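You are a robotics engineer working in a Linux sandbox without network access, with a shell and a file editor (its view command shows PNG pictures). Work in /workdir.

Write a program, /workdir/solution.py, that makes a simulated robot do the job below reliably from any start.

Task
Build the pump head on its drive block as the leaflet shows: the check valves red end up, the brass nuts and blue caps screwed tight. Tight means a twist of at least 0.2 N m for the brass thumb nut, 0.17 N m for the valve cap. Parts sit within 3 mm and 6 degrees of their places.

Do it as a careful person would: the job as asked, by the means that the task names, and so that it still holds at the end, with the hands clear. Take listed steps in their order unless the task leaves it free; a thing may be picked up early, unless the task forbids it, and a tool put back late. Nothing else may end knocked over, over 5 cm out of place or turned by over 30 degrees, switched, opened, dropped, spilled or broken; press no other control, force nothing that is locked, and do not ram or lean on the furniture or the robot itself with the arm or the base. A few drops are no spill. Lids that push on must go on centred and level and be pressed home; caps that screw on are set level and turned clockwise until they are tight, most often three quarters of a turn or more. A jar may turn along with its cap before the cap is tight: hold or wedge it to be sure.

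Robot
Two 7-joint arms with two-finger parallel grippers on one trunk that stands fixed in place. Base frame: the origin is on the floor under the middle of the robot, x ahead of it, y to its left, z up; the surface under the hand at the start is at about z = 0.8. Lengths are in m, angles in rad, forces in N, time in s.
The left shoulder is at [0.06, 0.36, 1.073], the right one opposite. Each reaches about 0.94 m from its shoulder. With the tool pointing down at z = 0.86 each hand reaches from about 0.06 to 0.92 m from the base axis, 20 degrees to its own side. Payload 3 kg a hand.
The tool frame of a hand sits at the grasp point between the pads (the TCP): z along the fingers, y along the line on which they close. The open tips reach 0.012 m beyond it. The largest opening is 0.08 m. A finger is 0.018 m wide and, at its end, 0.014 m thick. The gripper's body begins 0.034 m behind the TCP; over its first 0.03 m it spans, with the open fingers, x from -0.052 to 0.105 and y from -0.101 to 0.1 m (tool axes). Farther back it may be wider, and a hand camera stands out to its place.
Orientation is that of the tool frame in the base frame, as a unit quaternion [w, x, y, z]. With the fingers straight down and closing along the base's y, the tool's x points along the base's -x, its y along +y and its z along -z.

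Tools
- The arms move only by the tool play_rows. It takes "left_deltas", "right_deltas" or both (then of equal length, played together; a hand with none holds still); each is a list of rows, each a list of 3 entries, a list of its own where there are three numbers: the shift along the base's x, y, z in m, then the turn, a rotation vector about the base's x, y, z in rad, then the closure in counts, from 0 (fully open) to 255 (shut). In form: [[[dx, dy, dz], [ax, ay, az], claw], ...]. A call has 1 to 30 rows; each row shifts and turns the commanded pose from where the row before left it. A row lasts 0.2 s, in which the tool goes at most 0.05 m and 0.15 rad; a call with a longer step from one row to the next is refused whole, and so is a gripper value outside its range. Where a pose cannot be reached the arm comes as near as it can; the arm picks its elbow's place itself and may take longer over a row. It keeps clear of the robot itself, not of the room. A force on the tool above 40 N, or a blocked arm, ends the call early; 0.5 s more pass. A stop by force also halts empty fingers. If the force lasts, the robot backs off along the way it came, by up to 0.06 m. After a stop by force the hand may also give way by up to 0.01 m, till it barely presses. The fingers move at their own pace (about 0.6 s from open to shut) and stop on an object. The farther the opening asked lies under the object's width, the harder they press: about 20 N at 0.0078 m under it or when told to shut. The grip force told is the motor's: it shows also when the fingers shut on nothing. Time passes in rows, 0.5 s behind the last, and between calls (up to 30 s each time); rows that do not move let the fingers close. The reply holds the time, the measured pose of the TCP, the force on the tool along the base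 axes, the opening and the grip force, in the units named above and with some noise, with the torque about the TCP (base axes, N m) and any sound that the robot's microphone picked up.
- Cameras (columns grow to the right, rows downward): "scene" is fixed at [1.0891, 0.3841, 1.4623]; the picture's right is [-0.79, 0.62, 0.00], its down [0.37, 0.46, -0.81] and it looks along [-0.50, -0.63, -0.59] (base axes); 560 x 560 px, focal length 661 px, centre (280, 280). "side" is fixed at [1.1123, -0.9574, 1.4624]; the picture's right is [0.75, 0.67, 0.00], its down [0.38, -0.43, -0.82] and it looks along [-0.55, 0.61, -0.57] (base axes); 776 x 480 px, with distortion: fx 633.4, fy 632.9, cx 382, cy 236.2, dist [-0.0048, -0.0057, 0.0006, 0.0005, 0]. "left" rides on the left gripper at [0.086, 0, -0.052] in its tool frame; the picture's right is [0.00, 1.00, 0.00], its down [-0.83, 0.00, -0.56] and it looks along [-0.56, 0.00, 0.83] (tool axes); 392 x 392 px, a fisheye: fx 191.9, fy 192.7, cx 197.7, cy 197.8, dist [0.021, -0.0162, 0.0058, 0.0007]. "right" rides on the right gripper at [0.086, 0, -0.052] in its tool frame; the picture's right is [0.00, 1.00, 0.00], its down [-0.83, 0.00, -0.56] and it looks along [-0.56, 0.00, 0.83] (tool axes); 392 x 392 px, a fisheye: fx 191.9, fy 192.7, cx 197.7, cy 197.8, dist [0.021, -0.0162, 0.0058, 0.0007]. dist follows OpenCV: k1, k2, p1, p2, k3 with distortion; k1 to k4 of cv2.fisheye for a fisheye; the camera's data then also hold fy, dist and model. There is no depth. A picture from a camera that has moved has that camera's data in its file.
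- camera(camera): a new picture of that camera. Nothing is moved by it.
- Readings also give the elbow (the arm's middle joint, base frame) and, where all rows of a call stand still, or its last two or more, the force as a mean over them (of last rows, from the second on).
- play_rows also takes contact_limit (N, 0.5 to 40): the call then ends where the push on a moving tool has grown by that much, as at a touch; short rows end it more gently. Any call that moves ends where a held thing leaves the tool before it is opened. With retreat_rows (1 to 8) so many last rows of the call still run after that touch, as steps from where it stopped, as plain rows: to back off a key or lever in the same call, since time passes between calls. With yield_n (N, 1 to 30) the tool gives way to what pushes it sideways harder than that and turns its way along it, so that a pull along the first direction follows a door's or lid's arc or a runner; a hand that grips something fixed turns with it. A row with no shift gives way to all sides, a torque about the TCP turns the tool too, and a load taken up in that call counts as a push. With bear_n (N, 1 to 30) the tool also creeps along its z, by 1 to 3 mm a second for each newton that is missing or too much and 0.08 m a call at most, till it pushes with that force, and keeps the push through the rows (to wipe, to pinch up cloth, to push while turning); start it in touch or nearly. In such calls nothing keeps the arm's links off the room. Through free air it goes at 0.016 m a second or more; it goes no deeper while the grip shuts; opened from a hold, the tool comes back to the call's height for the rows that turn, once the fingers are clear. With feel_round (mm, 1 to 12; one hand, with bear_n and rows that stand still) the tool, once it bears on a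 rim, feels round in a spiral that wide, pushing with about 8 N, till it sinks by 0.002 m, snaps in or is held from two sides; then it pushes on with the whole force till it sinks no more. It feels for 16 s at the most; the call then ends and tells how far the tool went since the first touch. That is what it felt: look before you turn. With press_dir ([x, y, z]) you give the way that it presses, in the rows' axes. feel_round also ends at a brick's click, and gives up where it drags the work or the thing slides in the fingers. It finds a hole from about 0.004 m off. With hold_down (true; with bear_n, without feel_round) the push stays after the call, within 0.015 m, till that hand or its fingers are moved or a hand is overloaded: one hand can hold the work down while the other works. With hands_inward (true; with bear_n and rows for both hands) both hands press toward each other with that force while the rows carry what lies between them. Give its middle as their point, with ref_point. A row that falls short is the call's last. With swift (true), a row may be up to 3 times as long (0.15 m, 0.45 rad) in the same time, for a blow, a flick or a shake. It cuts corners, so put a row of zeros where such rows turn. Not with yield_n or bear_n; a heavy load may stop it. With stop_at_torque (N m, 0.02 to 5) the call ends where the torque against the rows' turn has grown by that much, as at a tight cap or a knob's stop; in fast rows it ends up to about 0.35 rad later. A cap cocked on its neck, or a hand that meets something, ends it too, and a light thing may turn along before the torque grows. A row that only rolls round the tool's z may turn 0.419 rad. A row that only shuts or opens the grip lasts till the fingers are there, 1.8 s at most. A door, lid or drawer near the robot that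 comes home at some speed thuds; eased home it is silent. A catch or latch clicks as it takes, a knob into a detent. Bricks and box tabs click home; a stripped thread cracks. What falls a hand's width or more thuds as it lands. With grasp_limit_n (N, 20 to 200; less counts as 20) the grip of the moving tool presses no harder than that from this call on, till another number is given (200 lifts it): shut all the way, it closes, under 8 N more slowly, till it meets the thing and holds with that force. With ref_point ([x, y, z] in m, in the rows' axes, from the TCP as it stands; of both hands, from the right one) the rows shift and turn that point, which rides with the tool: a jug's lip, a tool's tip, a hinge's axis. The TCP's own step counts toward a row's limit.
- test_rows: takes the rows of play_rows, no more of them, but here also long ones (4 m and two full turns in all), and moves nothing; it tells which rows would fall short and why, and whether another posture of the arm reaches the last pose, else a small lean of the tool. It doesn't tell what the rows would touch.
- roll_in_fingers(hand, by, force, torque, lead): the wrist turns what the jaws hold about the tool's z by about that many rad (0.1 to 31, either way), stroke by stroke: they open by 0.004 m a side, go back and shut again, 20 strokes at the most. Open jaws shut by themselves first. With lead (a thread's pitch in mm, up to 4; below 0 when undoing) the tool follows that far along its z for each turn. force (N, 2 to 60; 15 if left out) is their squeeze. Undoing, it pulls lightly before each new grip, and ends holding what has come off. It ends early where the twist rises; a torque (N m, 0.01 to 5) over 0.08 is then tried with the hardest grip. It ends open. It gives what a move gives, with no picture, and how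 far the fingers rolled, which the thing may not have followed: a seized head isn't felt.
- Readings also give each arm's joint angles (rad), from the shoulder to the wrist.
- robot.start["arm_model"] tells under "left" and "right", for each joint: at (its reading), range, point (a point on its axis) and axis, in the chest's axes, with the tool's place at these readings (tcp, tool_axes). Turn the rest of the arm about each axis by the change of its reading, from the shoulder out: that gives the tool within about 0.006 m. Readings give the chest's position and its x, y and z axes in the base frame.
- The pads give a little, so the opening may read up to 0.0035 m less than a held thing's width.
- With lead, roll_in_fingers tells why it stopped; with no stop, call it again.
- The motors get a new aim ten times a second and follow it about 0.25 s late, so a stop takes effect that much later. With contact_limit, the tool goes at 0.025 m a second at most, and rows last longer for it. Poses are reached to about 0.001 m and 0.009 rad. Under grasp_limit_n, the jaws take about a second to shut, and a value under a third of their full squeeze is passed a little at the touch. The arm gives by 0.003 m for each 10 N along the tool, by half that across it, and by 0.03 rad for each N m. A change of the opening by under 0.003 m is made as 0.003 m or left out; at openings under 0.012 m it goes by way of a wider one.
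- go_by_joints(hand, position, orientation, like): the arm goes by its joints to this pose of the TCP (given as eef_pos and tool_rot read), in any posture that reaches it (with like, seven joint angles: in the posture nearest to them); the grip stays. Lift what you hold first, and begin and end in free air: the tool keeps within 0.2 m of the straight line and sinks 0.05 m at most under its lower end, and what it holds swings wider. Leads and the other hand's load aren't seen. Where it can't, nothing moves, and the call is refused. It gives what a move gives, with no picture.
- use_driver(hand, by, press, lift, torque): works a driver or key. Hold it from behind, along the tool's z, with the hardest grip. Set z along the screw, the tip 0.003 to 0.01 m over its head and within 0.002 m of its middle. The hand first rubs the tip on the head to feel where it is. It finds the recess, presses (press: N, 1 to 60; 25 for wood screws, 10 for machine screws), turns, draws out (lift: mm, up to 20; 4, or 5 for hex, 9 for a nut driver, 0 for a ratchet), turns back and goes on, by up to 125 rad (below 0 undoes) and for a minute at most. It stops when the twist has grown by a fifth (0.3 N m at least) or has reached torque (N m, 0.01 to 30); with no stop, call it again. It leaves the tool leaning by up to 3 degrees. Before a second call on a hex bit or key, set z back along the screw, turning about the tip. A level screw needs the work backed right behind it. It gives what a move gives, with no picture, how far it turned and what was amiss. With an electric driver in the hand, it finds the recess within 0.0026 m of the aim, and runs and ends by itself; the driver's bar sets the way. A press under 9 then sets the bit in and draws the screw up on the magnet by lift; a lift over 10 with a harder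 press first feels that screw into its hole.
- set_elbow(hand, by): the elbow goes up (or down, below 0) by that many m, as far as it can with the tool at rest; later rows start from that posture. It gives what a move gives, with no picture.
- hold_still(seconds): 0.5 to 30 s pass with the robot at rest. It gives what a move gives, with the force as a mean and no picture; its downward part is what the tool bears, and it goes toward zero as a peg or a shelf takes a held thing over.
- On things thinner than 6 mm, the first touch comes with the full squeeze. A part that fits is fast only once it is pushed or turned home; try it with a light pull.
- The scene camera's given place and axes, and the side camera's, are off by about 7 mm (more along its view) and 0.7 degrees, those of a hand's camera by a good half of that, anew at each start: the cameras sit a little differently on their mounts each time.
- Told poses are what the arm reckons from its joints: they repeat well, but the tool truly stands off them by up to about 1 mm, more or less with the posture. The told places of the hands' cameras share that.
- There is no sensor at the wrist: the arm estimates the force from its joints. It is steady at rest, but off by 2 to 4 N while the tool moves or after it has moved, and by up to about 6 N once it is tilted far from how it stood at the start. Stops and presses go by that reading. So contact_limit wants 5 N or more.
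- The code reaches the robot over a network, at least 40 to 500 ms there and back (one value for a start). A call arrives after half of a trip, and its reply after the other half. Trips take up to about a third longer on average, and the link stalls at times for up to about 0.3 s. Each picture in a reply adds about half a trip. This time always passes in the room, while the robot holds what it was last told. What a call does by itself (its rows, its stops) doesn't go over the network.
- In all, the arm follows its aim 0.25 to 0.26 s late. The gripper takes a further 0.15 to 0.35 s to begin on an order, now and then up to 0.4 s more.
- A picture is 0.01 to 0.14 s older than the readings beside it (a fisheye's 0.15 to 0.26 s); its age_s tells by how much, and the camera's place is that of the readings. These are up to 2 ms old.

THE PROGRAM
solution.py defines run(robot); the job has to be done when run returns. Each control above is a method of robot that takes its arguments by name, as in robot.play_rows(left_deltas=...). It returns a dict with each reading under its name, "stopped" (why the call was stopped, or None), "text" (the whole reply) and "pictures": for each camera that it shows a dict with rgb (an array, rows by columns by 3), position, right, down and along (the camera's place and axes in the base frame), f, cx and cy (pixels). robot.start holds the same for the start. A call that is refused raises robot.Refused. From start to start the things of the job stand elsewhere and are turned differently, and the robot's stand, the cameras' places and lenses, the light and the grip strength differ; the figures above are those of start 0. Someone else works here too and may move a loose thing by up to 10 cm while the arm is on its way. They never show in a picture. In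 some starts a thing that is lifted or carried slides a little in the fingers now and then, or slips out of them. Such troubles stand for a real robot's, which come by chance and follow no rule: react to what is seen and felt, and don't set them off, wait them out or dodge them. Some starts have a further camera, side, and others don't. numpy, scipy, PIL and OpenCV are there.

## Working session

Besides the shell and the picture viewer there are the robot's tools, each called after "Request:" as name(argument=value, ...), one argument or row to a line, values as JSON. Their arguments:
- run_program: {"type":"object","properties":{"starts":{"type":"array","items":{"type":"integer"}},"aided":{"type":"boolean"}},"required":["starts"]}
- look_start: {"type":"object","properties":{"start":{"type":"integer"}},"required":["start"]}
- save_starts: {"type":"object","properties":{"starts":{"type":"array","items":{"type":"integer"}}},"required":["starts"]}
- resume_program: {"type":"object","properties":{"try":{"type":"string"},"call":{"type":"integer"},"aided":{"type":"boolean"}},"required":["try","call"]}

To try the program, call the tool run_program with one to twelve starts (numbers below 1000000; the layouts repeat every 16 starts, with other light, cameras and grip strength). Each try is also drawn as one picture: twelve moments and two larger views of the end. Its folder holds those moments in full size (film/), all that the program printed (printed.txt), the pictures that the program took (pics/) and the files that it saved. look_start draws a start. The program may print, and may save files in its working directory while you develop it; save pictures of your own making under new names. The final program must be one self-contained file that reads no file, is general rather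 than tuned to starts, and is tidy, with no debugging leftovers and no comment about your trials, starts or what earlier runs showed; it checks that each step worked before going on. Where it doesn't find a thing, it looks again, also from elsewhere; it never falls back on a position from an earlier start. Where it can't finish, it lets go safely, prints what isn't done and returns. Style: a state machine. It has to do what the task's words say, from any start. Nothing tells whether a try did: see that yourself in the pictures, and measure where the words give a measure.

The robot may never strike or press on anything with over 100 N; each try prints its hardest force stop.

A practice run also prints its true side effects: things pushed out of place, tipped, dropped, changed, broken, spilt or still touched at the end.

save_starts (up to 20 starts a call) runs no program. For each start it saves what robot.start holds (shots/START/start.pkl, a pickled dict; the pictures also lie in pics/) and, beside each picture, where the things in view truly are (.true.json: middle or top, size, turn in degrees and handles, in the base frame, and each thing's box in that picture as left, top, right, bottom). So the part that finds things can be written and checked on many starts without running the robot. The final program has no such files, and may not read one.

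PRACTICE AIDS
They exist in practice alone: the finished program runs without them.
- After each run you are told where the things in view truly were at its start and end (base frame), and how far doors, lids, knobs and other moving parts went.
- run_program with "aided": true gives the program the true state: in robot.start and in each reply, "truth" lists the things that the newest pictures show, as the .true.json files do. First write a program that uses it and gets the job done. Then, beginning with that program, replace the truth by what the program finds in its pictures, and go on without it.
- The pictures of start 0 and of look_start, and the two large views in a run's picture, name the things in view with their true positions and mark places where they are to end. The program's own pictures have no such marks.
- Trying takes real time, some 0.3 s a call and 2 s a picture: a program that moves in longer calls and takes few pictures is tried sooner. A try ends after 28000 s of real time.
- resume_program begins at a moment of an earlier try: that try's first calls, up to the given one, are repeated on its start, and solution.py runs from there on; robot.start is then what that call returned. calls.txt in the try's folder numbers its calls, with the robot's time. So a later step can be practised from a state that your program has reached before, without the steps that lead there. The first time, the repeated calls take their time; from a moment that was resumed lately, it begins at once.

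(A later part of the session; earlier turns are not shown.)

```bash
cd /workdir && cat src/40_arm*
```

```text
# ---------------------------------------------------------------------------- the arms

FULL_OPENING = 0.08
UPPER_ARM, FOREARM, ELBOW_SET = 0.3266, 0.3928, 0.0825
WRIST_BACK, WRIST_ASIDE = 0.207, 0.088
LINK_RADIUS, ELBOW_RADIUS = 0.058, 0.088
HAND_BOXES = [(np.array(low), np.array(high)) for low, high in (
    ((-0.023, -0.102, -0.055), (0.023, 0.102, -0.034)),  # palm
    ((-0.032, -0.102, -0.155), (0.032, 0.102, -0.055)),  # body
    ((-0.053, -0.019, -0.083), (-0.03, 0.019, -0.045)),  # box at the back
    ((0.068, -0.016, -0.083), (0.106, 0.016, -0.046)),  # camera
    ((0.03, -0.008, -0.1), (0.07, 0.008, -0.068)))]  # camera stalk
CARRY_HEIGHT = BENCH + 0.06
HIGH = BENCH + 0.34
STIFFNESS = 3300  # N for each m that the arm gives along the tool


def pose_of(stance):
    """The tool's pose for a stance: x, y, z, the heading of its camera side, lean and roll.

    The fingers lean toward the camera side, about the line on which they close.
    """
    (x, y, z), (ch, cl, cr), (sh, sl, sr) = stance[:3], map(math.cos, stance[3:]), map(math.sin, stance[3:])
    return np.array([[ch * cl, ch * sl * sr + sh * cr, ch * sl * cr - sh * sr, x],
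                     [sh * cl, sh * sl * sr - ch * cr, sh * sl * cr + ch * sr, y],
                     [sl, -cl * sr, -cl * cr, z],
                     [0, 0, 0, 1]])


def stance_of(pose):
    yaw, pitch, roll = Rotation.from_matrix(pose[:3, :3]).as_euler("ZYX")
    return np.append(pose[:3, 3], [yaw, -pitch, wrap(roll - math.pi)])


def stance_at(point, yaw, lean=0.0, roll=0.0):
    return np.append(point, [yaw, lean, roll])


def stance_with_eye(eye, yaw, lean):
    return stance_at(eye - apply(pose_of(stance_at((0, 0, 0), yaw, lean)), CAMERA_AT), yaw, lean)


def raised(stance, by):
    return stance + [0, 0, by, 0, 0, 0]


def backed(stance, by):
    """The stance drawn back along the fingers."""
    return np.append(apply(pose_of(stance), (0, 0, -by)), stance[3:])


def between(a, b, shift=0.04, turn=0.14):
    """Evenly spaced stances from just after a up to b."""
    yaw, lean, roll = np.abs(b - a)[3:]
    count = max(1, math.ceil(norm(b[:3] - a[:3]) / shift), math.ceil(math.hypot(yaw + roll, lean) / turn))
    return [a + (b - a) * (i + 1) / count for i in range(count)]


@functools.lru_cache(maxsize=50)
def hand_corners(opening):
    return np.vstack([grid_of(*zip(low, high)) for low, high in HAND_BOXES + finger_boxes(opening)])


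def hand_floor(stance, opening):
    """The height of the hand's lowest point."""
    return apply(pose_of(stance), hand_corners(opening))[:, 2].min()


def box_gap(points, low, high):
    beyond = np.maximum(low - points, points - high)
    return norm(np.maximum(beyond, 0)) + np.minimum(beyond.max(-1), 0)


def line_gap(points, a, b):
    along = np.clip((points - a) @ (b - a) / ((b - a) @ (b - a)), 0, 1)
    return norm(points - a - along[:, None] * (b - a))


class Arm:
    """One arm: its reach, its room to move, its moves, its grip and its camera."""

    def __init__(self, robot, side, readings):
        self.robot, self.side, self.readings = robot, side, readings
        model = robot.start["arm_model"][side]
        self.shoulder = np.add(robot.start["chest position"], model["point"][0])
        self.outward = math.copysign(1, self.shoulder[1])
        sign = math.copysign(1, np.dot(model["axis"][6], model["tool_axes"][2]))
        self.roll_range = sorted(sign * limit for limit in model["range"][6])
        self.mount = Mount()
        self.aim = self.pose
        self.claw = 0
        self.held, self.hold = None, None

    # Readings

    def reading(self, name):
        return self.readings[f"{self.side}_{name}"]

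    @property
    def pose(self):
        turn = Rotation.from_quat(np.roll(self.reading("tool_rot"), -1))
        return frame(self.reading("eef_pos"), turn.as_rotvec())

    @property
    def stance(self):
        return stance_of(self.aim)

    @property
    def opening(self):
        return self.reading("grip_width")

    @property
    def grips(self):
        """Whether the fingers press on something between them."""
        return self.opening > 0.002 and self.reading("gripper_force") > 5

    @property
    def force(self):
        return np.array(self.reading("force"))

    @property
    def push(self):
        """The force with which the tool bears down."""
        return self.force[2]

    def call(self, control, **arguments):
        reply = getattr(self.robot, control)(**arguments)
        self.readings.update(reply)
        if self.held:
            self.held.pose = self.pose @ self.hold
            if not self.grips:
                raise Trouble(f"the {self.held.shape.name} has left the fingers")
        return reply

    def look(self):
        picture = self.call("camera", camera=self.side)["pictures"][self.side]
        return View(picture, self.mount, self.pose, self.opening, self.held)

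    def viewpoint(self, target, cloud, yaw, lean, slant, distance, yaw_cost=0.5):
        """The clear stance nearest to a wish: to see `target` from so far, at such a slant."""
        grid = grid_of(yaw + np.arange(-12, 12) * math.tau / 24, {lean, -0.25, 0.0, 0.3, 0.6},
                       {slant, -0.6, -0.3, 0.0, 0.3, 0.6, 0.9}, distance * np.array([1, 1.2, 1.5, 1.9, 2.4]))
        off_centre = grid[:, 2] + grid[:, 1] - CAMERA_SLANT
        grid = grid[(off_centre > -0.68) & (off_centre < 0.35)]
        cost = np.abs(grid - [yaw, lean, slant, distance]) @ [yaw_cost, 1.0, 1.0, 1.5 / distance]
        for yaw, lean, slant, distance in grid[np.argsort(cost)]:
            eye = target + distance * (math.sin(slant) * heading(yaw) + math.cos(slant) * UP)
            if norm(eye - self.shoulder) < 1.0:
                stance = stance_with_eye(eye, yaw, lean)
                if self.can_take(stance, cloud, 0.085):
                    return stance
        return None

    # Reach and room

    def posture(self, pose):
        """Wrist, elbow, stretch to spare and the wrist's angle to spare, with the elbow up."""
        axis = pose[:3, 2]
        hub = pose[:3, 3] - WRIST_BACK * axis
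        inward = back = unit(self.shoulder - hub)
        for _ in range(3):
            aside = back + 0.6 * inward
            aside = unit(aside - (aside @ axis) * axis)
            wrist = hub + WRIST_ASIDE * aside
            span = math.dist(wrist, self.shoulder)
            ahead = (wrist - self.shoulder) / span
            above = unit(UP - ahead[2] * ahead)
            out = (span ** 2 + UPPER_ARM ** 2 - FOREARM ** 2) / (2 * span)
            elbow = self.shoulder + out * ahead + math.sqrt(max(UPPER_ARM ** 2 - out ** 2, 0)) * above
            back = unit(elbow + ELBOW_SET * above - wrist)
        low, high = self.roll_range
        roll = math.atan2(-aside @ pose[:3, 1], aside @ pose[:3, 0])
        bend = math.atan2(back @ aside, -back @ axis)
        return (wrist, elbow, min(UPPER_ARM + FOREARM - span, span - 0.24),
                min((high - low) / 2 - abs(wrap(roll - (high + low) / 2)), bend + 0.3))

    def easy_yaw(self, point):
        """The heading of the camera side with which the wrist is in the middle of its range."""
        return bearing(point, self.shoulder) - sum(self.roll_range) / 2

    def turn_to(self, yaw):
        """How far the upright tool has to turn to a heading, the way round that the wrist allows."""
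        easy = self.easy_yaw(self.stance[:3])
        return wrap(yaw - easy) - wrap(self.stance[3] - easy)

    def spare_reach(self, stance):
        """How much farther the arm could stretch here; below 0 where it can't take the stance."""
        _, _, stretch, angle = self.posture(pose_of(stance))
        return stretch if angle > 0.12 else -1.0

    def room(self, stance, cloud, opening, load=True):
        """The least gap from the arm (and its load) to a cloud of points."""
        pose = pose_of(stance)
        low, high = np.array(HAND_BOXES + finger_boxes(opening)).transpose(1, 0, 2)
        local = (cloud - pose[:3, 3]) @ pose[:3, :3]
        local = local[box_gap(local, low.min(0), high.max(0)) < (0.07 if self.held else 0.02)]
        gaps = [box_gap(local[:, None], low, high).min(initial=0.02)]
        if self.held and load:
            shape, inside = self.held.shape, apply(inverse(self.hold), local)
            gaps.append(box_gap(inside, shape.low, shape.high).min(initial=0.03) - 0.01)
        wrist, elbow, _, _ = self.posture(pose)
        tall = cloud[cloud[:, 2] > min(wrist[2], pose[2, 3] - 0.15 * pose[2, 2]) - 0.1]
        cheek = wrist - self.outward * 0.09 * unit(np.cross(pose[:3, 2], wrist - pose[:3, 3]))
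        for a, b in ((apply(pose, (0, 0, -0.15)), apply(pose, (0, 0, -0.24))),
                     (wrist, cheek), (cheek, elbow), ((wrist + elbow) / 2, elbow)):
            gaps.append(line_gap(tall, a, b).min(initial=1.0) - LINK_RADIUS)
        across = 0.05 * unit(np.cross(UP, elbow - self.shoulder))
        for a, b in ((elbow - across, elbow + across), (self.shoulder + 0.12 * UP, elbow)):
            gaps.append(line_gap(tall, a, b).min(initial=1.0) - ELBOW_RADIUS)
        return min(gaps)

    def is_clear(self, stance, cloud, gap, over_bench=0.011):
        return (hand_floor(stance, self.opening) > BENCH + over_bench
                and self.room(stance, cloud, self.opening) > gap)

    def can_take(self, stance, cloud, over_bench=0.012):
        return self.spare_reach(stance) > 0.004 and self.is_clear(stance, cloud, 0.012, over_bench)

    def holding(self, part, hold, width):
        """A stand-in for this arm with a part in its fingers, to plan with."""
        arm = copy.copy(self)
        arm.readings = {**self.readings, f"{self.side}_grip_width": width}
        arm.held, arm.hold = part, hold
        return arm

    def lowest_point(self, stance):
        """The height of the finger tips, or of the load's underside."""
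        tips = stance[2] - 0.015
        if not self.held:
            return tips
        return min(tips, apply(pose_of(stance) @ self.hold, self.held.shape.cloud)[:, 2].min())

    # Moves

    def rows(self, stances):
        poses = [self.aim] + [pose_of(stance) for stance in stances]
        return {f"{self.side}_deltas": [
            [(b[:3, 3] - a[:3, 3]).tolist(), turn_between(a, b).tolist(), self.claw]
            for a, b in zip(poses, poses[1:])]}

    def play(self, stances, **options):
        """Plays rows through the stances.  Returns why the robot stopped early, or None."""
        for first in range(0, len(stances), 30):
            batch = stances[first:first + 30]
            reply = self.call("play_rows", **self.rows(batch), **options)
            if reply["stopped"] or "out of reach" in reply["text"]:
                self.aim = self.pose
                return reply["stopped"] or "out of reach"
            self.aim = pose_of(batch[-1])
        return None

    def glide(self, stances):
        """Goes through stances in free air, and comes to rest at the last."""
        for _ in range(3):
            stop = self.play(stances + stances[-1:] * 2)
            if stop:
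                raise Trouble(f"the {self.side} arm did not get through ({stop})")
            if norm(self.pose[:3, 3] - stances[-1][:3]) < 0.002:
                return
            self.aim = self.pose
            stances = self.line_to(stances[-1])
        raise Trouble(f"the {self.side} arm fell short")

    def line_to(self, goal, step=0.02):
        start = self.stance
        return between(start, np.append(goal[:3], start[3:] + wrap(goal[3:] - start[3:])), step)

    def lifted(self, stance, height):
        """The stance raised to carry its load over the bench, and on to a height if in reach."""
        stance = raised(stance, max(0.0, CARRY_HEIGHT - self.lowest_point(stance)))
        while stance[2] < height and self.spare_reach(raised(stance, 0.01)) > 0.002:
            stance = raised(stance, 0.01)
        return stance

    def routes(self, start, goal):
        """Ways to a goal, the plainest first: up, across (perhaps by a further point) and down."""
        turn = wrap(goal[3] - start[3])
        middle = (start[:2] + goal[:2]) / 2
        inward = unit(self.shoulder[:2] - middle)
        detours = [middle + inward * a + inward[::-1] * [b, -b] for a, b in (
            (0, 0), (0.1, 0), (-0.1, 0), (0.1, 0.15), (0.1, -0.15), (-0.15, 0.15), (-0.15, -0.15))]
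        for height in BENCH + np.array([0, 0.1, 0.13, 0.16, 0.2, 0.25, 0.3, 0.35, 0.4]):
            ends = [(self.lifted(start, height), self.lifted(end, height), end) for end in (
                goal + [0, 0, 0, start[3] + by - goal[3], 0, 0]
                for by in (turn, turn - math.copysign(math.tau, turn)))]
            yield from ends
            if height > BENCH + 0.15:
                for (first, last, end), detour, share in itertools.product(ends, detours, (1, 0, 0.5)):
                    turned = (first + share * (last - first))[3:]
                    yield first, np.concatenate([detour, [height], turned]), last, end

    def clear_ways(self, start, goal, cloud, most=None):
        """The routes to a goal that are within reach and clear of the cloud, row by row."""
        for first, *further, end in itertools.islice(self.routes(start, goal), most):
            legs = zip([first] + further, further)
            across = [first] + [s for a, b in legs for s in between(a, b, 0.02, 0.1)]
            upward = between(start, first, 0.02)[1:] + between(across[-1], end, 0.02)
            if (all(self.spare_reach(s) > 0.001 for s in across + upward)
                    and all(self.is_clear(s, cloud, 0.01) for s in across)
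                    and all(self.room(s, cloud, self.opening, False) > 0 for s in upward)):
                corners, way = [start, first] + further + [end], []
                for a, b in zip(corners, corners[1:]):
                    if norm(b - a) > 1e-4:
                        brisk = norm((b - a)[:2]) > 1e-4 and not self.held
                        way += between(a, b, 0.04 if brisk else 0.024) + [b]
                yield way or [end]

    def try_travel(self, goal, cloud):
        """Goes to a stance by a clear way.  Tells whether there was one."""
        for way in itertools.islice(self.clear_ways(self.stance, goal, cloud), 12):
            if "every row is in reach" in self.robot.test_rows(**self.rows(thinned(np.array(way), 30)))["text"]:
                self.glide(way)
                sag = self.posture(self.pose)[1][2] - self.reading("elbow")[2]
                if sag > 0.04:
                    self.call("set_elbow", hand=self.side, by=float(sag))
                return True
        return False

    def travel(self, goal, cloud):
        if not self.try_travel(goal, cloud):
            raise Trouble(f"the {self.side} arm has no clear way")

    def settle(self, goal):
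        """Trims the pose in free air.  The arm ignores tiny steps, so each goes by a small hop."""
        target = pose_of(goal)
        self.play(self.line_to(goal))
        for _ in range(3):
            miss, twist = self.pose[:3, 3] - goal[:3], turn_between(target, self.pose)
            if norm(miss * [1, 1, 0.4]) < 0.0005 and norm(twist * [0.5, 0.5, 1]) < 0.004:
                return
            self.aim = nudged(target, 0.7 * miss, 0.7 * twist)
            self.play([goal + [0, 0, 0.003, 0.02, 0, 0], goal])

    def feel_toward(self, goal, step=0.004, limit=7):
        """Goes straight to a stance close by, till it touches.  Returns how far it fell short."""
        short = norm(self.pose[:3, 3] - goal[:3])
        for attempt in range(4):
            stop = self.play(self.line_to(goal, step), contact_limit=limit)
            before, short = short, norm(self.pose[:3, 3] - goal[:3])
            if not stop or short < 0.0015 or (attempt and short > before - 0.001):
                break
            step = 0.002
        return short

    def feel_round(self):
        """Bears down lightly and feels for the hole under the load."""
        stop = self.play([self.stance] * 3, bear_n=8, press_dir=[0, 0, -1], feel_round=3)
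        self.aim = self.pose if stop else nudged(self.pose, -UP * max(0.0, self.push) / STIFFNESS)

    def press(self, force):
        """Goes down step by step till it bears with about that force, giving way to the side."""
        unloaded = self.force
        for _ in range(10):
            missing = min(force - self.push, 12)
            if missing < 2.5:
                return
            aside = 0.6 * (self.force - unloaded)[:2] * (self.push > 5)
            if self.play([self.stance + np.array([*aside, -missing, 0, 0, 0]) / STIFFNESS]):
                break
        raise Trouble(f"the {self.side} hand could not press as it should")

    def rise(self, by):
        self.glide(between(self.stance, raised(self.stance, by), 0.015))

    def roll_by(self, angle, lift=0.0, step=0.35, **options):
        """Turns the upright tool on the spot.  Tells whether a twist stopped it."""
        stop = self.play(between(self.stance, self.stance + [0, 0, lift, angle, 0, 0], turn=step), **options)
        if stop and "torque" not in stop:
            raise Trouble(f"the {self.side} wrist did not get round ({stop})")
        return bool(stop)

    def roll_to(self, goal):
        """Turns the empty hand on the spot and then shifts it a little, to a stance."""
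        self.roll_by(self.turn_to(goal[3]))
        if norm(self.pose[:3, 3] - self.aim[:3, 3]) > 0.0012:
            self.aim = self.pose
        self.play(self.line_to(goal, 0.01))

    def open_to(self, opening):
        self.claw = int(np.clip(round(255 * (1 - opening / FULL_OPENING)), 0, 255))
        self.play([self.stance])

    def open_wide(self, cloud):
        """Opens the fingers all the way, at a height where they have the room."""
        if self.claw:
            by = next((by for by in np.arange(0, 0.2, 0.01)
                       if self.room(raised(self.stance, by), cloud, FULL_OPENING) > 0.005), 0.2)
            if by:
                self.rise(by)
            self.open_to(FULL_OPENING)

    def take(self, part, hold):
        self.held, self.hold, part.held = part, hold, True

    def give_up(self):
        """Notes that the load is no longer carried."""
        if self.held:
            self.held.held, self.held = False, None

    def release(self, opening):
        self.give_up()
        self.open_to(opening)
```

```bash
cd /workdir && sed -n 1,350p src/60_job*
```

```text
# ---------------------------------------------------------------------------- the job

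ON_BLOCK = np.array([0.0006, 0.0006, 0.0004, 0.001, 0.001, 0.007])
SEATED = np.array([0.001, 0.001, 0.003, 0.002, 0.002, 0.01])
IN_HAND = np.array([0.0002, 0.0006, 0.0002, 0.002, 0.004, 0.003])
SLID = np.array([0.0003, 0.0006, 0.002, 0.002, 0.004, 0.003])
SWUNG = np.array([0.0003, 0.0006, 0.002, 0.002, 0.05, 0.003])
BASE_PLAY = 0.0005
ROOMY, SNUG = 0.003, 0.0008  # gaps between the fingers and the things near a part
OVERHEAD = 0.13
ASIDE = 0.4  # how far the leaflet is slid out of the way
MOST_TRIES, MOST_ROUNDS = 24, 6

# Places of the left camera over the bench (mirrored for the right one), high up and lower down.
HIGH_LOOKS = ((0.45, 0.5, math.pi), (0.45, 0.15, math.pi), (0.72, 0.15, -1.57), (0.72, 0.5, -1.57))
LOW_LOOKS = ((0.48, 0.1), (0.66, 0.1), (0.85, 0.1), (0.85, 0.33), (0.66, 0.33), (0.48, 0.33),
             (0.52, 0.56), (0.78, 0.56))
# Looks at the block: heading against the way out from the shoulder, lean, slant and distance.
BLOCK_LOOKS = ((-1.57, 0, 0.55, 0.17), (3.14, 0, 0.55, 0.17), (3.14, 0.4, 0, 0.17),
               (3.14, -0.3, 0.8, 0.2), (1.57, 0, 0, 0.14), (1.57, 0, 0.55, 0.17))


def find_slide(shape, hold, down, views):
    """The pose that best explains the views, of a part that may have slid down between the pads.

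    A part that is not round may also have swung about them.
    """
    finds = []
    for by, swing in grid_of((0.002, 0.005, 0.008), (0,) if shape.is_round else (-0.12, 0, 0.12)):
        thing = Thing(shape, nudged(hold, by * down, (0, swing, 0), PAD * UP))
        fit([thing], views, SLID if shape.is_round else SWUNG, 4)
        finds.append(Find(support(thing, views), thing))
    return ranked(finds)[0]


class Job:
    """The state machine.  Each state is a method that returns the next state."""

    def __init__(self, robot):
        self.robot = robot
        readings = dict(robot.start)
        self.arms = [Arm(robot, side, readings) for side in ("left", "right")]
        self.arm = self.builder = None
        self.scene = Scene()
        self.survey_views = []
        self.steps = [(fitting, x) for fitting in FITTINGS for x in fitting.places]
        self.fitting = self.x = self.part = self.grasp = self.spot = self.turn = self.facing = None
        self.lost_at = self.leaflet_home = None
        self.offset = np.zeros(3)
        self.gaps, self.failures = [], []
        self.tries = 0

    def run(self):
        state = self.survey
        while state:
            try:
                state = state()
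            except Exception as trouble:
                note("error", trouble)
                print(f"{state.__name__}: {trouble}")
                self.tries += 1
                state = self.recover
            if state and self.tries > MOST_TRIES:
                state = self.finish

    # Where things belong

    def place_at(self, height, turn=0.0):
        """The pose of the present part over its place, with its foot so high on the block."""
        return nudged(self.scene.block.pose @ upright(self.x, 0, height, turn), self.offset)

    def holding_at(self, pose):
        return stance_of(pose @ inverse(self.arm.hold))

    def foot_height(self):
        return self.part.pose[2, 3] - self.scene.block.pose[2, 3]

    # Looking

    def nearest_arm(self, point):
        return min(self.arms, key=lambda arm: norm(arm.shoulder - point))

    def use(self, arm):
        """Makes this the working arm, with the other one out of its way."""
        if self.arm not in (arm, None):
            self.park(self.arm)
        self.arm = arm

    def park(self, arm):
        side = math.copysign(0.55, arm.shoulder[1])
        arm.travel(stance_at((0.46, side, HIGH + 0.04), math.pi), self.scene.cloud())

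    def look_at(self, target, yaw=None, lean=0.3, slant=0.0, distance=0.24):
        """A view of a point, from as near to the wish as the arm can get; none if it can't."""
        arm, cloud = self.arm, self.scene.cloud()
        wish = (arm.stance[3], lean, slant, distance, 0.1) if yaw is None else (yaw, lean, slant, distance)
        stance = arm.viewpoint(target, cloud, *wish)
        return [arm.look()] if stance is not None and arm.try_travel(stance, cloud) else []

    def views_about(self, stance):
        """Views from both sides of a stance and then from the stance itself, where the arm ends."""
        arm, cloud = self.arm, self.scene.cloud()
        while not arm.is_clear(stance, cloud, 0.011, 0.012) and stance[2] < HIGH:
            stance = raised(stance, 0.005)
        ahead, aside = heading(stance[3] + np.array([0, math.pi / 2]))
        views = []
        for a, b, c in ((-0.06, 0.04, 0), (-0.06, -0.04, 0), (-0.06, 0, 0.02), (0, 0.06, 0),
                        (0, -0.06, 0), (0.04, 0.04, 0), (0.04, -0.04, 0), (0, 0, 0.05)):
            other = np.append(stance[:3] + a * ahead + b * aside + c * UP, stance[3:])
            if len(views) < 2 and arm.can_take(other, cloud) and arm.try_travel(other, cloud):
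                views.append(self.look())
        arm.travel(stance, cloud)
        return views + [self.look()]

    def look(self):
        """A view from where the arm stands, with a check on any load."""
        view = self.arm.look()
        if self.arm.held:
            self.check_hold(view)
        return view

    def has_width(self):
        """Whether the fingers stand as far apart as the planned grasp needs."""
        return self.arm.grips and abs(self.arm.opening - self.grasp.width) < 0.0035

    def check_hold(self, view):
        """Makes sure that the part is still in the fingers, and follows it if it has slid."""
        arm = self.arm
        if not self.has_width():
            raise Trouble(f"the {self.part.shape.name} is not in the fingers")
        views = [view.in_hand()]
        kept = Thing(self.part.shape, arm.hold)
        fit([kept], views, IN_HAND, reach=3)
        note("hold", kept, views)
        merit, slid = find_slide(self.part.shape, arm.hold, -arm.pose[2, :3], views)
        note("slide", merit, slid, kept, views)
        moved = norm(apply(slid.pose, slid.shape.cloud) - kept.cloud()).max()
        if merit < support(kept, views) + 0.1 or moved < 0.0015:
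            return kept.pose
        print(f"the {self.part.shape.name} has slid in the fingers")
        arm.hold = slid.pose
        self.part.pose = arm.pose @ arm.hold
        return slid.pose

    def lose(self, thing):
        print(f"the {thing.shape.name} is not where it was")
        self.lost_at = thing.middle
        self.tries += 1
        return self.search

    # Planning

    def ways_to_fit(self, hold, gap=0.002):
        fitting, builder = self.fitting, self.builder
        return placings(builder, Thing(fitting.shape, self.place_at(fitting.stop)), hold,
                        self.scene.cloud(self.part), fitting.width + 0.009, OVERHEAD - fitting.stop,
                        builder.easy_yaw(self.scene.block.middle), gap)

    @contextlib.contextmanager
    def trying(self, stance):
        """Notes a stance as failed, unless the hand gets through with it."""
        self.failures.append(stance)
        yield
        self.failures.pop()

    def has_failed(self, stance):
        """Whether the hand has already failed to get into much the same stance."""
        return any(norm(stance[:3] - other[:3]) < 0.05 and norm(wrap(stance[3:] - other[3:])) < 0.1
                   for other in self.failures)

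    def direct_grasp(self, part, cloud, slants, gap):
        """The plainest grasp from which the builder can fit a standing part, or None."""
        for grasp in grasps(self.builder, part, self.fitting, slants) if part.tilt < 0.05 else ():
            if (grasp.cost < 0.5 and grasp.width == self.fitting.width and not self.has_failed(grasp.stance)
                    and is_free(grasp, cloud, gap) and next(self.ways_to_fit(grasp.hold), None) is not None):
                return grasp
        return None

    def grasps_to_lay(self, arm, part, cloud, tilt, care, gap):
        """The free grasps from which an arm can lay a part on the bench at a tilt."""
        options = grasps(arm, part, self.fitting, SLANTS if part.tilt < 0.05 else LEANING, gap < ROOMY)
        return (grasp for grasp in options if not self.has_failed(grasp.stance)
                and way_to_lay(part.shape, grasp, tilt, care) and is_free(grasp, cloud, gap))

    def is_handy(self, part, cloud):
        """Whether the builder could fit a part from its pose, or else raise it by a quarter turn."""
        if part.tilt < 0.05:
            return self.direct_grasp(part, cloud, PLUMB, 0.01) is not None
        tilt = LYING if part.tilt > 2.8 else 0.0
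        return any(self.grasps_to_lay(self.builder, part, cloud, tilt, 1.0, 0.01))

    def find_spot(self, grasp, tilt, care=1.0):
        """A handy spot of the bench to which a grasp can bring the part, at a tilt; or None."""
        shape, cloud = self.fitting.shape, self.scene.cloud(self.part)
        way = way_to_lay(shape, grasp, tilt, care)
        if way is None:
            return None
        arm, hold = grasp.arm.holding(self.part, grasp.hold, grasp.width), inverse(pose_of(way.stance)) @ way.pose
        room = 0.07 if tilt == 0 and abs(way.stance[4]) < 0.6 else 0.12
        free = itertools.islice(free_spots(Thing(shape, way.pose), self.builder, cloud, room), 400)
        poses = (pose @ upright(0, 0, 0, turn) for pose in free for turn in itertools.islice(
            placings(arm, Thing(shape, pose), hold, cloud, grasp.width + PLAY, 0.07, grasp.stance[3], 0.008), 1))
        spots = (Spot(pose, stance_of(pose @ inverse(hold))) for pose in itertools.islice(poses, 150))
        handy = (spot for spot in spots
                 if not self.has_failed(spot.stance) and self.is_handy(Thing(shape, spot.pose), cloud))
        return next((spot for spot in itertools.islice(handy, 0, 40, 4)
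                     if next(arm.clear_ways(grasp.stance, spot.stance, cloud, 12), None)), None)

    def plan_shift(self, tilt, care, gap):
        """Looks for a grasp and a spot with which to lay the part down at a tilt.  Tells if it found them."""
        cloud = self.scene.cloud()
        options = [grasp for arm in self.arms for grasp in itertools.islice(
            self.grasps_to_lay(arm, self.part, cloud, tilt, care, gap), 4)]
        for self.grasp in sorted(options, key=lambda g: g.cost + 0.3 * (g.arm is not self.builder)):
            self.spot = self.find_spot(self.grasp, tilt, care)
            if self.spot:
                return True
        return False

    # States: finding the things

    def survey(self):
        """Looks over the bench from high up, for the block and the leaflet."""
        self.arm, self.survey_views = None, []
        for arm in self.arms:
            arm.rise(arm.lifted(arm.stance, HIGH)[2] - arm.stance[2])
            self.park(arm)
        shift = 0.05 * heading(2.4 * self.tries) * bool(self.tries)
        for arm in self.arms:
            self.use(arm)
            side = math.copysign(1, arm.shoulder[1])
            for x, y, yaw in HIGH_LOOKS:
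                stance = stance_with_eye(shift + (x, side * y, 0), side * yaw, 0.3)
                if arm.try_travel(raised(stance, HIGH - stance[2]), NOTHING):
                    self.survey_views.append(arm.look())
        self.scene.find_landmarks(self.survey_views)
        return self.calibrate

    def calibrate(self):
        """Looks at the block from all round with each camera."""
        block = self.scene.block
        self.survey_views = []
        for arm in reversed(self.arms):
            self.use(arm)
            top = apply(block.pose, (0, 0, 0.05))
            outward = bearing(arm.shoulder, top)
            views = [view for yaw, *wish in BLOCK_LOOKS for view in self.look_at(top, outward + yaw, *wish)]
            if len(views) < 3 or not self.scene.calibrate(block, views):
                raise Trouble(f"the {arm.side} camera does not agree with the drive block")
            self.survey_views += views
        self.builder = self.nearest_arm(block.middle)
        return self.sweep

    def sweep(self):
        """Looks over the whole bench from lower down, and takes stock of the parts."""
        views, self.survey_views = self.survey_views, []
        shift = 0.05 * heading(2.4 * self.tries) * bool(self.tries)
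        for arm in sorted(self.arms, key=lambda arm: arm is not self.arm):
            self.use(arm)
            arm.open_wide(self.scene.cloud())
            for x, y in LOW_LOOKS:
                views += self.look_at(shift + (x, math.copysign(y, arm.shoulder[1]), BENCH))
        self.scene.check_stock(views, WORK_AREA)
        self.scene.take_stock(views, WORK_AREA)
        if self.scene.missing() and self.tries < 2:
            self.tries += 1
            return self.sweep
        return self.choose

    def search(self):
        """Looks around the place where something went astray."""
        centre = np.append(self.lost_at[:2], BENCH)
        if not self.arm.held:
            if norm(centre - self.arm.shoulder) > 0.9:
                self.use(self.nearest_arm(centre))
            self.arm.open_wide(self.scene.cloud())
        views = self.look_at(centre, distance=0.2)
        for angle in np.arange(4) * math.pi / 2 + 0.8 * self.tries:
            views += self.look_at(centre + 0.08 * heading(angle), distance=0.2)
        self.scene.check_stock(views, around(centre, 0.12))
        self.scene.take_stock(views, around(centre, 0.2))
        return self.choose

    def examine(self):
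        """Looks from all round at a part that may have fallen, to be sure of it and of how it lies."""
        part = self.part
        self.use(self.nearest_arm(part.middle))
        self.arm.open_wide(self.scene.cloud())
        views = [view for yaw in yaw_of(part.pose) + ALL_ROUND[::6]
                 for view in self.look_at(part.middle, yaw, 0.0, 0.55, 0.16)]
        self.scene.forget(part)
        known = list(self.scene.things)
        self.scene.take_stock(views, around(part.middle, 0.03 + part.shape.radius))
        found = [thing for thing in self.scene.others(*known) if thing.shape is part.shape]
        for thing in found:
            thing.doubtful = norm(thing.middle - part.middle) > 0.03
        if all(thing.doubtful for thing in found):
            self.scene.illusions.append(part)
            return self.lose(part)
        return self.choose

    # States: fetching a part

    def choose(self):
        """Goes on with the present step, or takes up the next."""
        if not self.steps:
            return self.return_leaflet if self.leaflet_offset() > 0.02 else self.finish
        if self.arm.held:
            return self.carry
        if self.part and self.part.fitted:
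            return self.inspect
        self.fitting, self.x = self.steps[0]
        for self.part in self.loose_parts():
            if self.part.doubtful:
                return self.examine
        if self.loose_parts():
            return self.plan
        print(f"no {self.fitting.shape.name} is known")
        self.tries += 3
        return self.sweep

    def loose_parts(self):
        """The parts of the present kind that are yet to be fitted, the handiest first."""
        loose = [thing for thing in self.scene.all_of(self.fitting.shape) if not thing.fitted]
        return sorted(loose, key=lambda thing: norm(thing.middle - self.scene.block.middle))

    def plan(self):
        """Finds a grasp from which a part can be fitted, else one to stand it up or bring it nearer."""
        cloud, self.spot = self.scene.cloud(), None
        for self.part in self.loose_parts():
            self.grasp = self.direct_grasp(self.part, cloud, PLUMB if self.fitting.pitch else NEAR_PLUMB, 0.004)
            if self.grasp:
                return self.approach
        for self.part in self.loose_parts():
            if any(self.plan_shift(tilt, care, gap)
                   for gap in (ROOMY, SNUG) for tilt in no_worse(self.part) for care in (0.4, 1.0)):
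                return self.approach
        in_the_way = norm(self.scene.leaflet.middle - self.builder.shoulder) < 0.55
        return self.move_leaflet if in_the_way and self.leaflet_offset() < ASIDE / 2 else self.drag

    def approach(self):
        """Goes over the part and measures it from close by."""
        self.use(self.grasp.arm)
        self.arm.open_wide(self.scene.cloud())
        part, before = self.part, self.part.pose
        with self.trying(self.grasp.stance):
            views = self.views_about(raised(self.grasp.stance, 0.055))
        if not self.scene.measure(part, views):
            return self.lose(part)
```

```bash
cd /workdir && sed -n 351,700p src/60_job*
```

```text
        self.grasp = self.grasp._replace(
            stance=stance_of(part.pose @ inverse(before) @ pose_of(self.grasp.stance)))
        return self.pick

    def pick(self):
        """Grips the part and lifts it."""
        arm, part, (_, _, stance, hold, width, opening) = self.arm, self.part, self.grasp
        with self.trying(stance):
            arm.open_to(opening)
            arm.glide(arm.line_to(raised(stance, 0.04)))
            unloaded = arm.push
            if arm.feel_toward(stance, 0.005) > 0.004:
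                raise Trouble(f"something is in the way of the {part.shape.name}")
            arm.settle(stance)
            if arm.push > unloaded + 6:
                arm.rise(0.002)
            view = arm.look()
            note("between", part, view)
            if support(part, [view], self.scene.others()) < 0.2:
                raise Trouble(f"the {part.shape.name} is not between the fingers")
            arm.open_to(0)
            if not self.has_width():
                raise Trouble(f"the fingers did not shut on the {part.shape.name}")
        miss = apply(inverse(pose_of(stance)), arm.pose[:3, 3])
        arm.take(part, nudged(hold, -miss * [1, 0, 1]))
        arm.rise(0.025)
        arm.hold[1, 3] = self.check_hold(arm.look())[1, 3]
        return self.carry if self.spot is None else self.set_down

    def set_down(self):
        """Puts the part down on its free spot of the bench, feeling for the touch."""
        arm, part, (pose, stance) = self.arm, self.part, self.spot
        with self.trying(stance):
            arm.travel(raised(stance, 0.02), self.scene.cloud())
        opening = min(arm.opening + PLAY, FULL_OPENING)
        arm.feel_toward(over_floor(raised(stance, -0.1), opening), 0.002, 6)
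        arm.release(opening)
        part.pose = pose
        if abs(stance[5]) > 0.3:
            arm.glide(arm.line_to(backed(arm.stance, 0.04), 0.005))
        arm.rise(0.05)
        self.tries += 1
        if abs(stance[5]) > 0.3:
            self.lost_at = part.middle
            return self.search
        return self.plan

    def drag(self):
        """Draws a part that no hand can grip toward the robot, under the finger tips."""
        part = self.part
        if part.shape not in (PLATE, HEAD) and part.tilt < 1:
            raise Trouble(f"no hand can get at the {part.shape.name}")
        self.use(self.nearest_arm(part.middle))
        arm = self.arm
        arm.open_wide(self.scene.cloud())
        cloud = self.scene.cloud(part)
        views = self.views_about(raised(drag_way(arm, part, cloud)[0], 0.06))
        if not self.scene.measure(part, views):
            return self.lose(part)
        first, *way = drag_way(arm, part, cloud)
        arm.open_to(0)
        arm.travel(raised(first, 0.015), self.scene.cloud())
        arm.press(12)
        sunk = arm.stance[2] - first[2]
        note("drag", first, way[-1], sunk, arm.push)
        arm.play([raised(stance, sunk) for stance in way for _ in range(2)])
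        note("dragged", arm.push)
        arm.rise(0.04)
        part.pose = nudged(part.pose, (way[-1] - first)[:3])
        self.lost_at = part.middle
        self.tries += 2
        return self.search

    # States: making way for the elbow

    def leaflet_offset(self):
        if self.leaflet_home is None:
            return 0.0
        return norm((self.scene.leaflet.pose - self.leaflet_home)[:2, 3])

    def locate_leaflet(self):
        leaflet = self.scene.leaflet
        inward = -math.copysign(1, leaflet.middle[1])
        views = [view for x, y, z in ((0.08, 0.2, -0.1), (0.08, 0.05, -0.1), (0.0, 0.2, 0.0))
                 for view in self.look_at(leaflet.middle + (x, inward * y, z), distance=0.33)]
        note("views", views)
        leaflet.pose = find_leaflet(views, around(leaflet.middle, 0.35)).pose

    def slide_leaflet(self, offset):
        """Pinches the leaflet's inner edge, and slides it along the bench to an offset from home."""
        leaflet = self.scene.leaflet
        self.use(self.nearest_arm(leaflet.middle))
        arm = self.arm
        arm.open_wide(self.scene.cloud())
        self.locate_leaflet()
        if self.leaflet_home is None:
            self.leaflet_home = leaflet.pose
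        first, *way = leaflet_way(arm, leaflet, self.leaflet_home, offset, self.scene.cloud(leaflet))
        arm.open_to(PINCH_OPENING)
        arm.travel(backed(first, 0.05), self.scene.cloud())
        if arm.feel_toward(first, 0.005) < 0.004:
            arm.open_to(0)
            hold = inverse(arm.pose) @ leaflet.pose
            note("pinch", first, arm.opening, arm.reading("force"))
            stop = arm.play(way, contact_limit=14)
            note("slid", stop, arm.opening, arm.reading("force"))
            leaflet.pose = arm.pose @ hold
            arm.open_to(PINCH_OPENING)
        arm.glide(arm.line_to(backed(arm.stance, 0.05), 0.01))
        self.locate_leaflet()
        note("leaflet at", leaflet, self.leaflet_offset())

    def move_leaflet(self):
        """Slides the leaflet aside, for the elbow can't stretch over it."""
        self.slide_leaflet(ASIDE)
        self.tries += 1
        return self.plan

    def return_leaflet(self):
        """Slides the leaflet back to where it stood."""
        self.slide_leaflet(0.0)
        self.tries += 2
        return self.choose

    # States: fitting a part

    def carry(self):
        """Brings the part over its place, and measures the place from there."""
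        self.turn = next(self.ways_to_fit(self.arm.hold, 0.0), None)
        if self.turn is None:
            raise Trouble("the hand has no room at the block")
        height = max(OVERHEAD, self.fitting.entry + 0.022)
        views = self.views_about(self.holding_at(self.place_at(height, self.turn)))
        return self.insert if self.measure_place(views) else self.lose(self.scene.block)

    def measure_place(self, views):
        """Refines the block's pose, and finds where the part's base lies within its play."""
        if not self.scene.measure(self.scene.block, views):
            return False
        base, self.offset = self.scene.all_of(self.fitting.base)[0], np.zeros(3)
        if base.fitted:
            merit, found = try_guess(base.shape, base.pose, views, self.scene.others(base), ON_BLOCK)
            place = self.place_at(self.fitting.seat)[:3, 3]
            shift = (apply(found.pose @ inverse(base.pose), place) - place) * [1, 1, 0]
            note("offset", merit, shift)
            if merit > SEEN:
                self.offset = unit(shift) * min(norm(shift), BASE_PLAY)
        return True

    def insert(self):
        """Lowers the part onto its place; where it catches on a rim, it feels for the hole."""
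        arm, fitting = self.arm, self.fitting
        over, home = (self.holding_at(self.place_at(height, self.turn))
                      for height in (fitting.entry + 0.004, fitting.stop))
        if arm.feel_toward(over, 0.005) > 0.004:
            raise Trouble("something is in the way over the block")
        arm.settle(over)
        hold = arm.hold
        view = self.look()
        note("over", self.scene.block, view)
        if arm.hold is not hold:
            self.tries += 1
            return self.carry
        arm.feel_toward(home, 0.003)
        note("insert", self.foot_height(), arm.push)
        for attempt in range(4):
            if self.foot_height() < fitting.stop + (0.0007 if fitting.pitch and not attempt else 0.0018):
                self.gaps = []
                return self.let_go
            arm.feel_round()
            note("felt", self.foot_height(), arm.push)
        raise Trouble(f"the {self.part.shape.name} does not go in")

    def let_go(self):
        """Leaves the part on its place; a threaded one gets a first turn, so that it takes hold."""
        arm, fitting, part = self.arm, self.fitting, self.part
        if fitting.pitch:
            low, _ = self.sector(arm.stance, 0.0)
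            arm.roll_by(np.clip(arm.turn_to(low), -1.2, 0))
        arm.release(fitting.width + 0.009)
        self.facing = arm.stance[3]
        part.pose, part.fitted = self.place_at(fitting.stop, self.turn), True
        part.fast = not fitting.pitch and part.shape is not LINK
        return self.inspect

    def inspect(self):
        """Checks by sight how the part sits at its place, and whether it has to go further down."""
        self.use(self.builder)
        arm, fitting, part = self.arm, self.fitting, self.part
        arm.rise(0.03)
        arm.open_wide(self.scene.cloud())
        over = self.place_at(fitting.seat + fitting.grip + 0.05)[:3, 3]
        views = self.views_about(stance_at(over, self.facing))
        if not self.measure_place(views):
            return self.lose(self.scene.block)
        seat = self.place_at(fitting.seat, self.turn)
        merit, found = ranked(
            try_guess(part.shape, nudged(seat, by * UP), views, self.scene.others(part), SEATED, 5.0)
            for by in np.linspace(0, max(fitting.stop - fitting.seat, 0.004), 3))[0]
        *aside, proud = (found.pose - seat)[:3, 3]
        note("seated", merit, (found.pose - seat)[:3, 3], views)
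        if merit < SEEN or norm(aside) > 0.003 or proud < -0.002:
            part.fitted = False
            return self.lose(part)
        if (proud > 0.002 or not part.fast) and len(self.gaps) < MOST_ROUNDS:
            part.pose = nudged(seat, proud * UP)
            return self.screw if fitting.pitch else self.push_home
        if proud > 0.003:
            raise Trouble(f"the {part.shape.name} does not go down to its seat")
        part.pose = nudged(seat, -self.offset)
        self.steps.pop(0)
        self.part, self.failures, self.tries = None, [], 0
        return self.choose

    def sector(self, stance, sink):
        cloud = self.scene.cloud(self.part)
        return clear_sector(self.arm, stance, sink, cloud, self.fitting.width + SNUG_PLAY)

    def screw(self):
        """Turns the part down its thread, stroke by stroke, and on against its seat."""
        arm, fitting, part = self.arm, self.fitting, self.part
        seated = self.place_at(fitting.seat + fitting.grip)[:3, 3]
        proud = max(0.0, self.foot_height() - fitting.seat)
        to_turn = math.tau * (proud / fitting.pitch + 0.7)
        low, high = self.sector(stance_at(seated + proud * UP, arm.stance[3]), proud)
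        note("sector", low, high, seated, proud)
        if high - low < 0.4:
            raise Trouble(f"the hand has no room to turn the {part.shape.name}")
        while to_turn > 0:
            arm.open_to(fitting.width + SNUG_PLAY)
            arm.roll_to(stance_at(seated + proud * UP, high))
            arm.open_to(0)
            if abs(arm.opening - fitting.width) > 0.0035:
                raise Trouble(f"the {part.shape.name} is not on its thread")
            angle = min(high - low, max(to_turn, 0.5))
            sink = min(proud, fitting.pitch * angle / math.tau)
            arm.roll_by(-angle, -sink)
            proud, to_turn = proud - sink, to_turn - angle
            note("stroke", arm.push)
        arm.open_to(fitting.width + SNUG_PLAY)
        return self.tighten

    def bear_on_top(self, yaw, force):
        """Presses the finger tips on the part's top.  Returns the gap that is left to its seat."""
        arm, fitting = self.arm, self.fitting
        seated = self.place_at(fitting.seat + fitting.top + TIPS)[:3, 3]
        over = stance_at(seated + (fitting.stop - fitting.seat + 0.003) * UP, yaw)
        arm.rise(max(0.0, over[2] - arm.stance[2]))
        arm.roll_to(raised(over, arm.stance[2] - over[2]))
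        arm.open_to(fitting.tips)
        arm.settle(over)
        arm.press(force)
        gap = arm.pose[2, 3] - seated[2]
        if gap < -0.0025:
            raise Trouble(f"the {self.part.shape.name} is not felt where it should be")
        self.part.pose = self.place_at(fitting.seat + gap, self.turn)
        return gap

    def tighten(self):
        """Twists the part under the finger tips, which pass on more than the pads do.

        It is tight when it takes the twist, and a whole round has brought it no lower.
        """
        arm, fitting = self.arm, self.fitting
        low, high = self.sector(arm.stance, 0.0)
        end = max(low, high - 1.2)
        self.gaps.append(self.bear_on_top(high, 26))
        felt = arm.roll_by(arm.turn_to(end), step=0.07, stop_at_torque=fitting.twist + 0.03)
        note("twist", self.gaps[-1], arm.push, felt)
        if felt:
            self.bear_on_top(high, 26)
            arm.roll_by(arm.turn_to(end), step=0.07)
        note("twisted", arm.push)
        arm.rise(0.02)
        earlier, latest = [math.inf, *self.gaps][-2:]
        self.part.fast = felt and latest < 0.0015 and earlier - latest < 0.0003
        return self.inspect if self.part.fast or len(self.gaps) % 3 == 0 else self.screw

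    def push_home(self):
        """Presses the part onto its seat."""
        self.gaps.append(self.bear_on_top(self.arm.stance[3], 32))
        note("push", self.gaps[-1], self.arm.push)
        self.part.fast = self.gaps[-1] < 0.0015
        return self.inspect

    # States: trouble, and the end

    def recover(self):
        """Gets the hand clear after a setback, puts down what it holds, and looks again."""
        for arm in self.arms:
            arm.aim = arm.pose
        if self.builder is None:
            return self.survey
        arm = self.arm
        if arm.held and arm.grips:
            if not self.has_width():
                # It may hang by its very top.
                top = arm.held.cloud()[:, 2].max() - apply(arm.pose, PAD * UP)[2]
                arm.hold = nudged(arm.hold, -top * arm.pose[2, :3])
            grasp = Grasp(0.0, arm, arm.stance, arm.hold, arm.opening, arm.opening + SNUG_PLAY)
            self.spot = next(filter(None, (self.find_spot(grasp, tilt) for tilt in no_worse(arm.held))), None)
            if self.spot is None:
                raise Trouble(f"there is no room to put the {arm.held.shape.name} down")
            return self.set_down
        self.back_off()
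        if self.part is None:
            return self.sweep
        self.lost_at = self.part.middle
        return self.search

    def back_off(self):
        """Lets go of what the fingers grip, and lifts the hand."""
        arm = self.arm
        if arm.held:
            self.scene.forget(arm.held)
            arm.give_up()
        if arm.grips:
            arm.open_to(arm.opening + 0.009)
        arm.rise(arm.lifted(arm.stance, min(arm.stance[2] + 0.05, HIGH))[2] - arm.stance[2])

    def finish(self):
        """Takes the hands away, and tells what is not done."""
        arm = self.arm = self.arm or self.arms[0]
        try:
            if arm.held and arm.grips:
                arm.feel_toward(raised(arm.stance, BENCH - arm.lowest_point(arm.stance)))
            self.back_off()
            self.park(arm)
        except (Trouble, self.robot.Refused) as trouble:
            print(f"finish: {trouble}")
        for fitting, _ in self.steps:
            print(f"not done: a {fitting.shape.name} is not fitted")
        for thing in self.scene.things:
            if thing.fitted and not thing.fast:
                print(f"not done: a {thing.shape.name} was not felt to be fast")
        if not self.steps:
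            print("all parts are fitted")


def run(robot):
    Job(robot).run()
```

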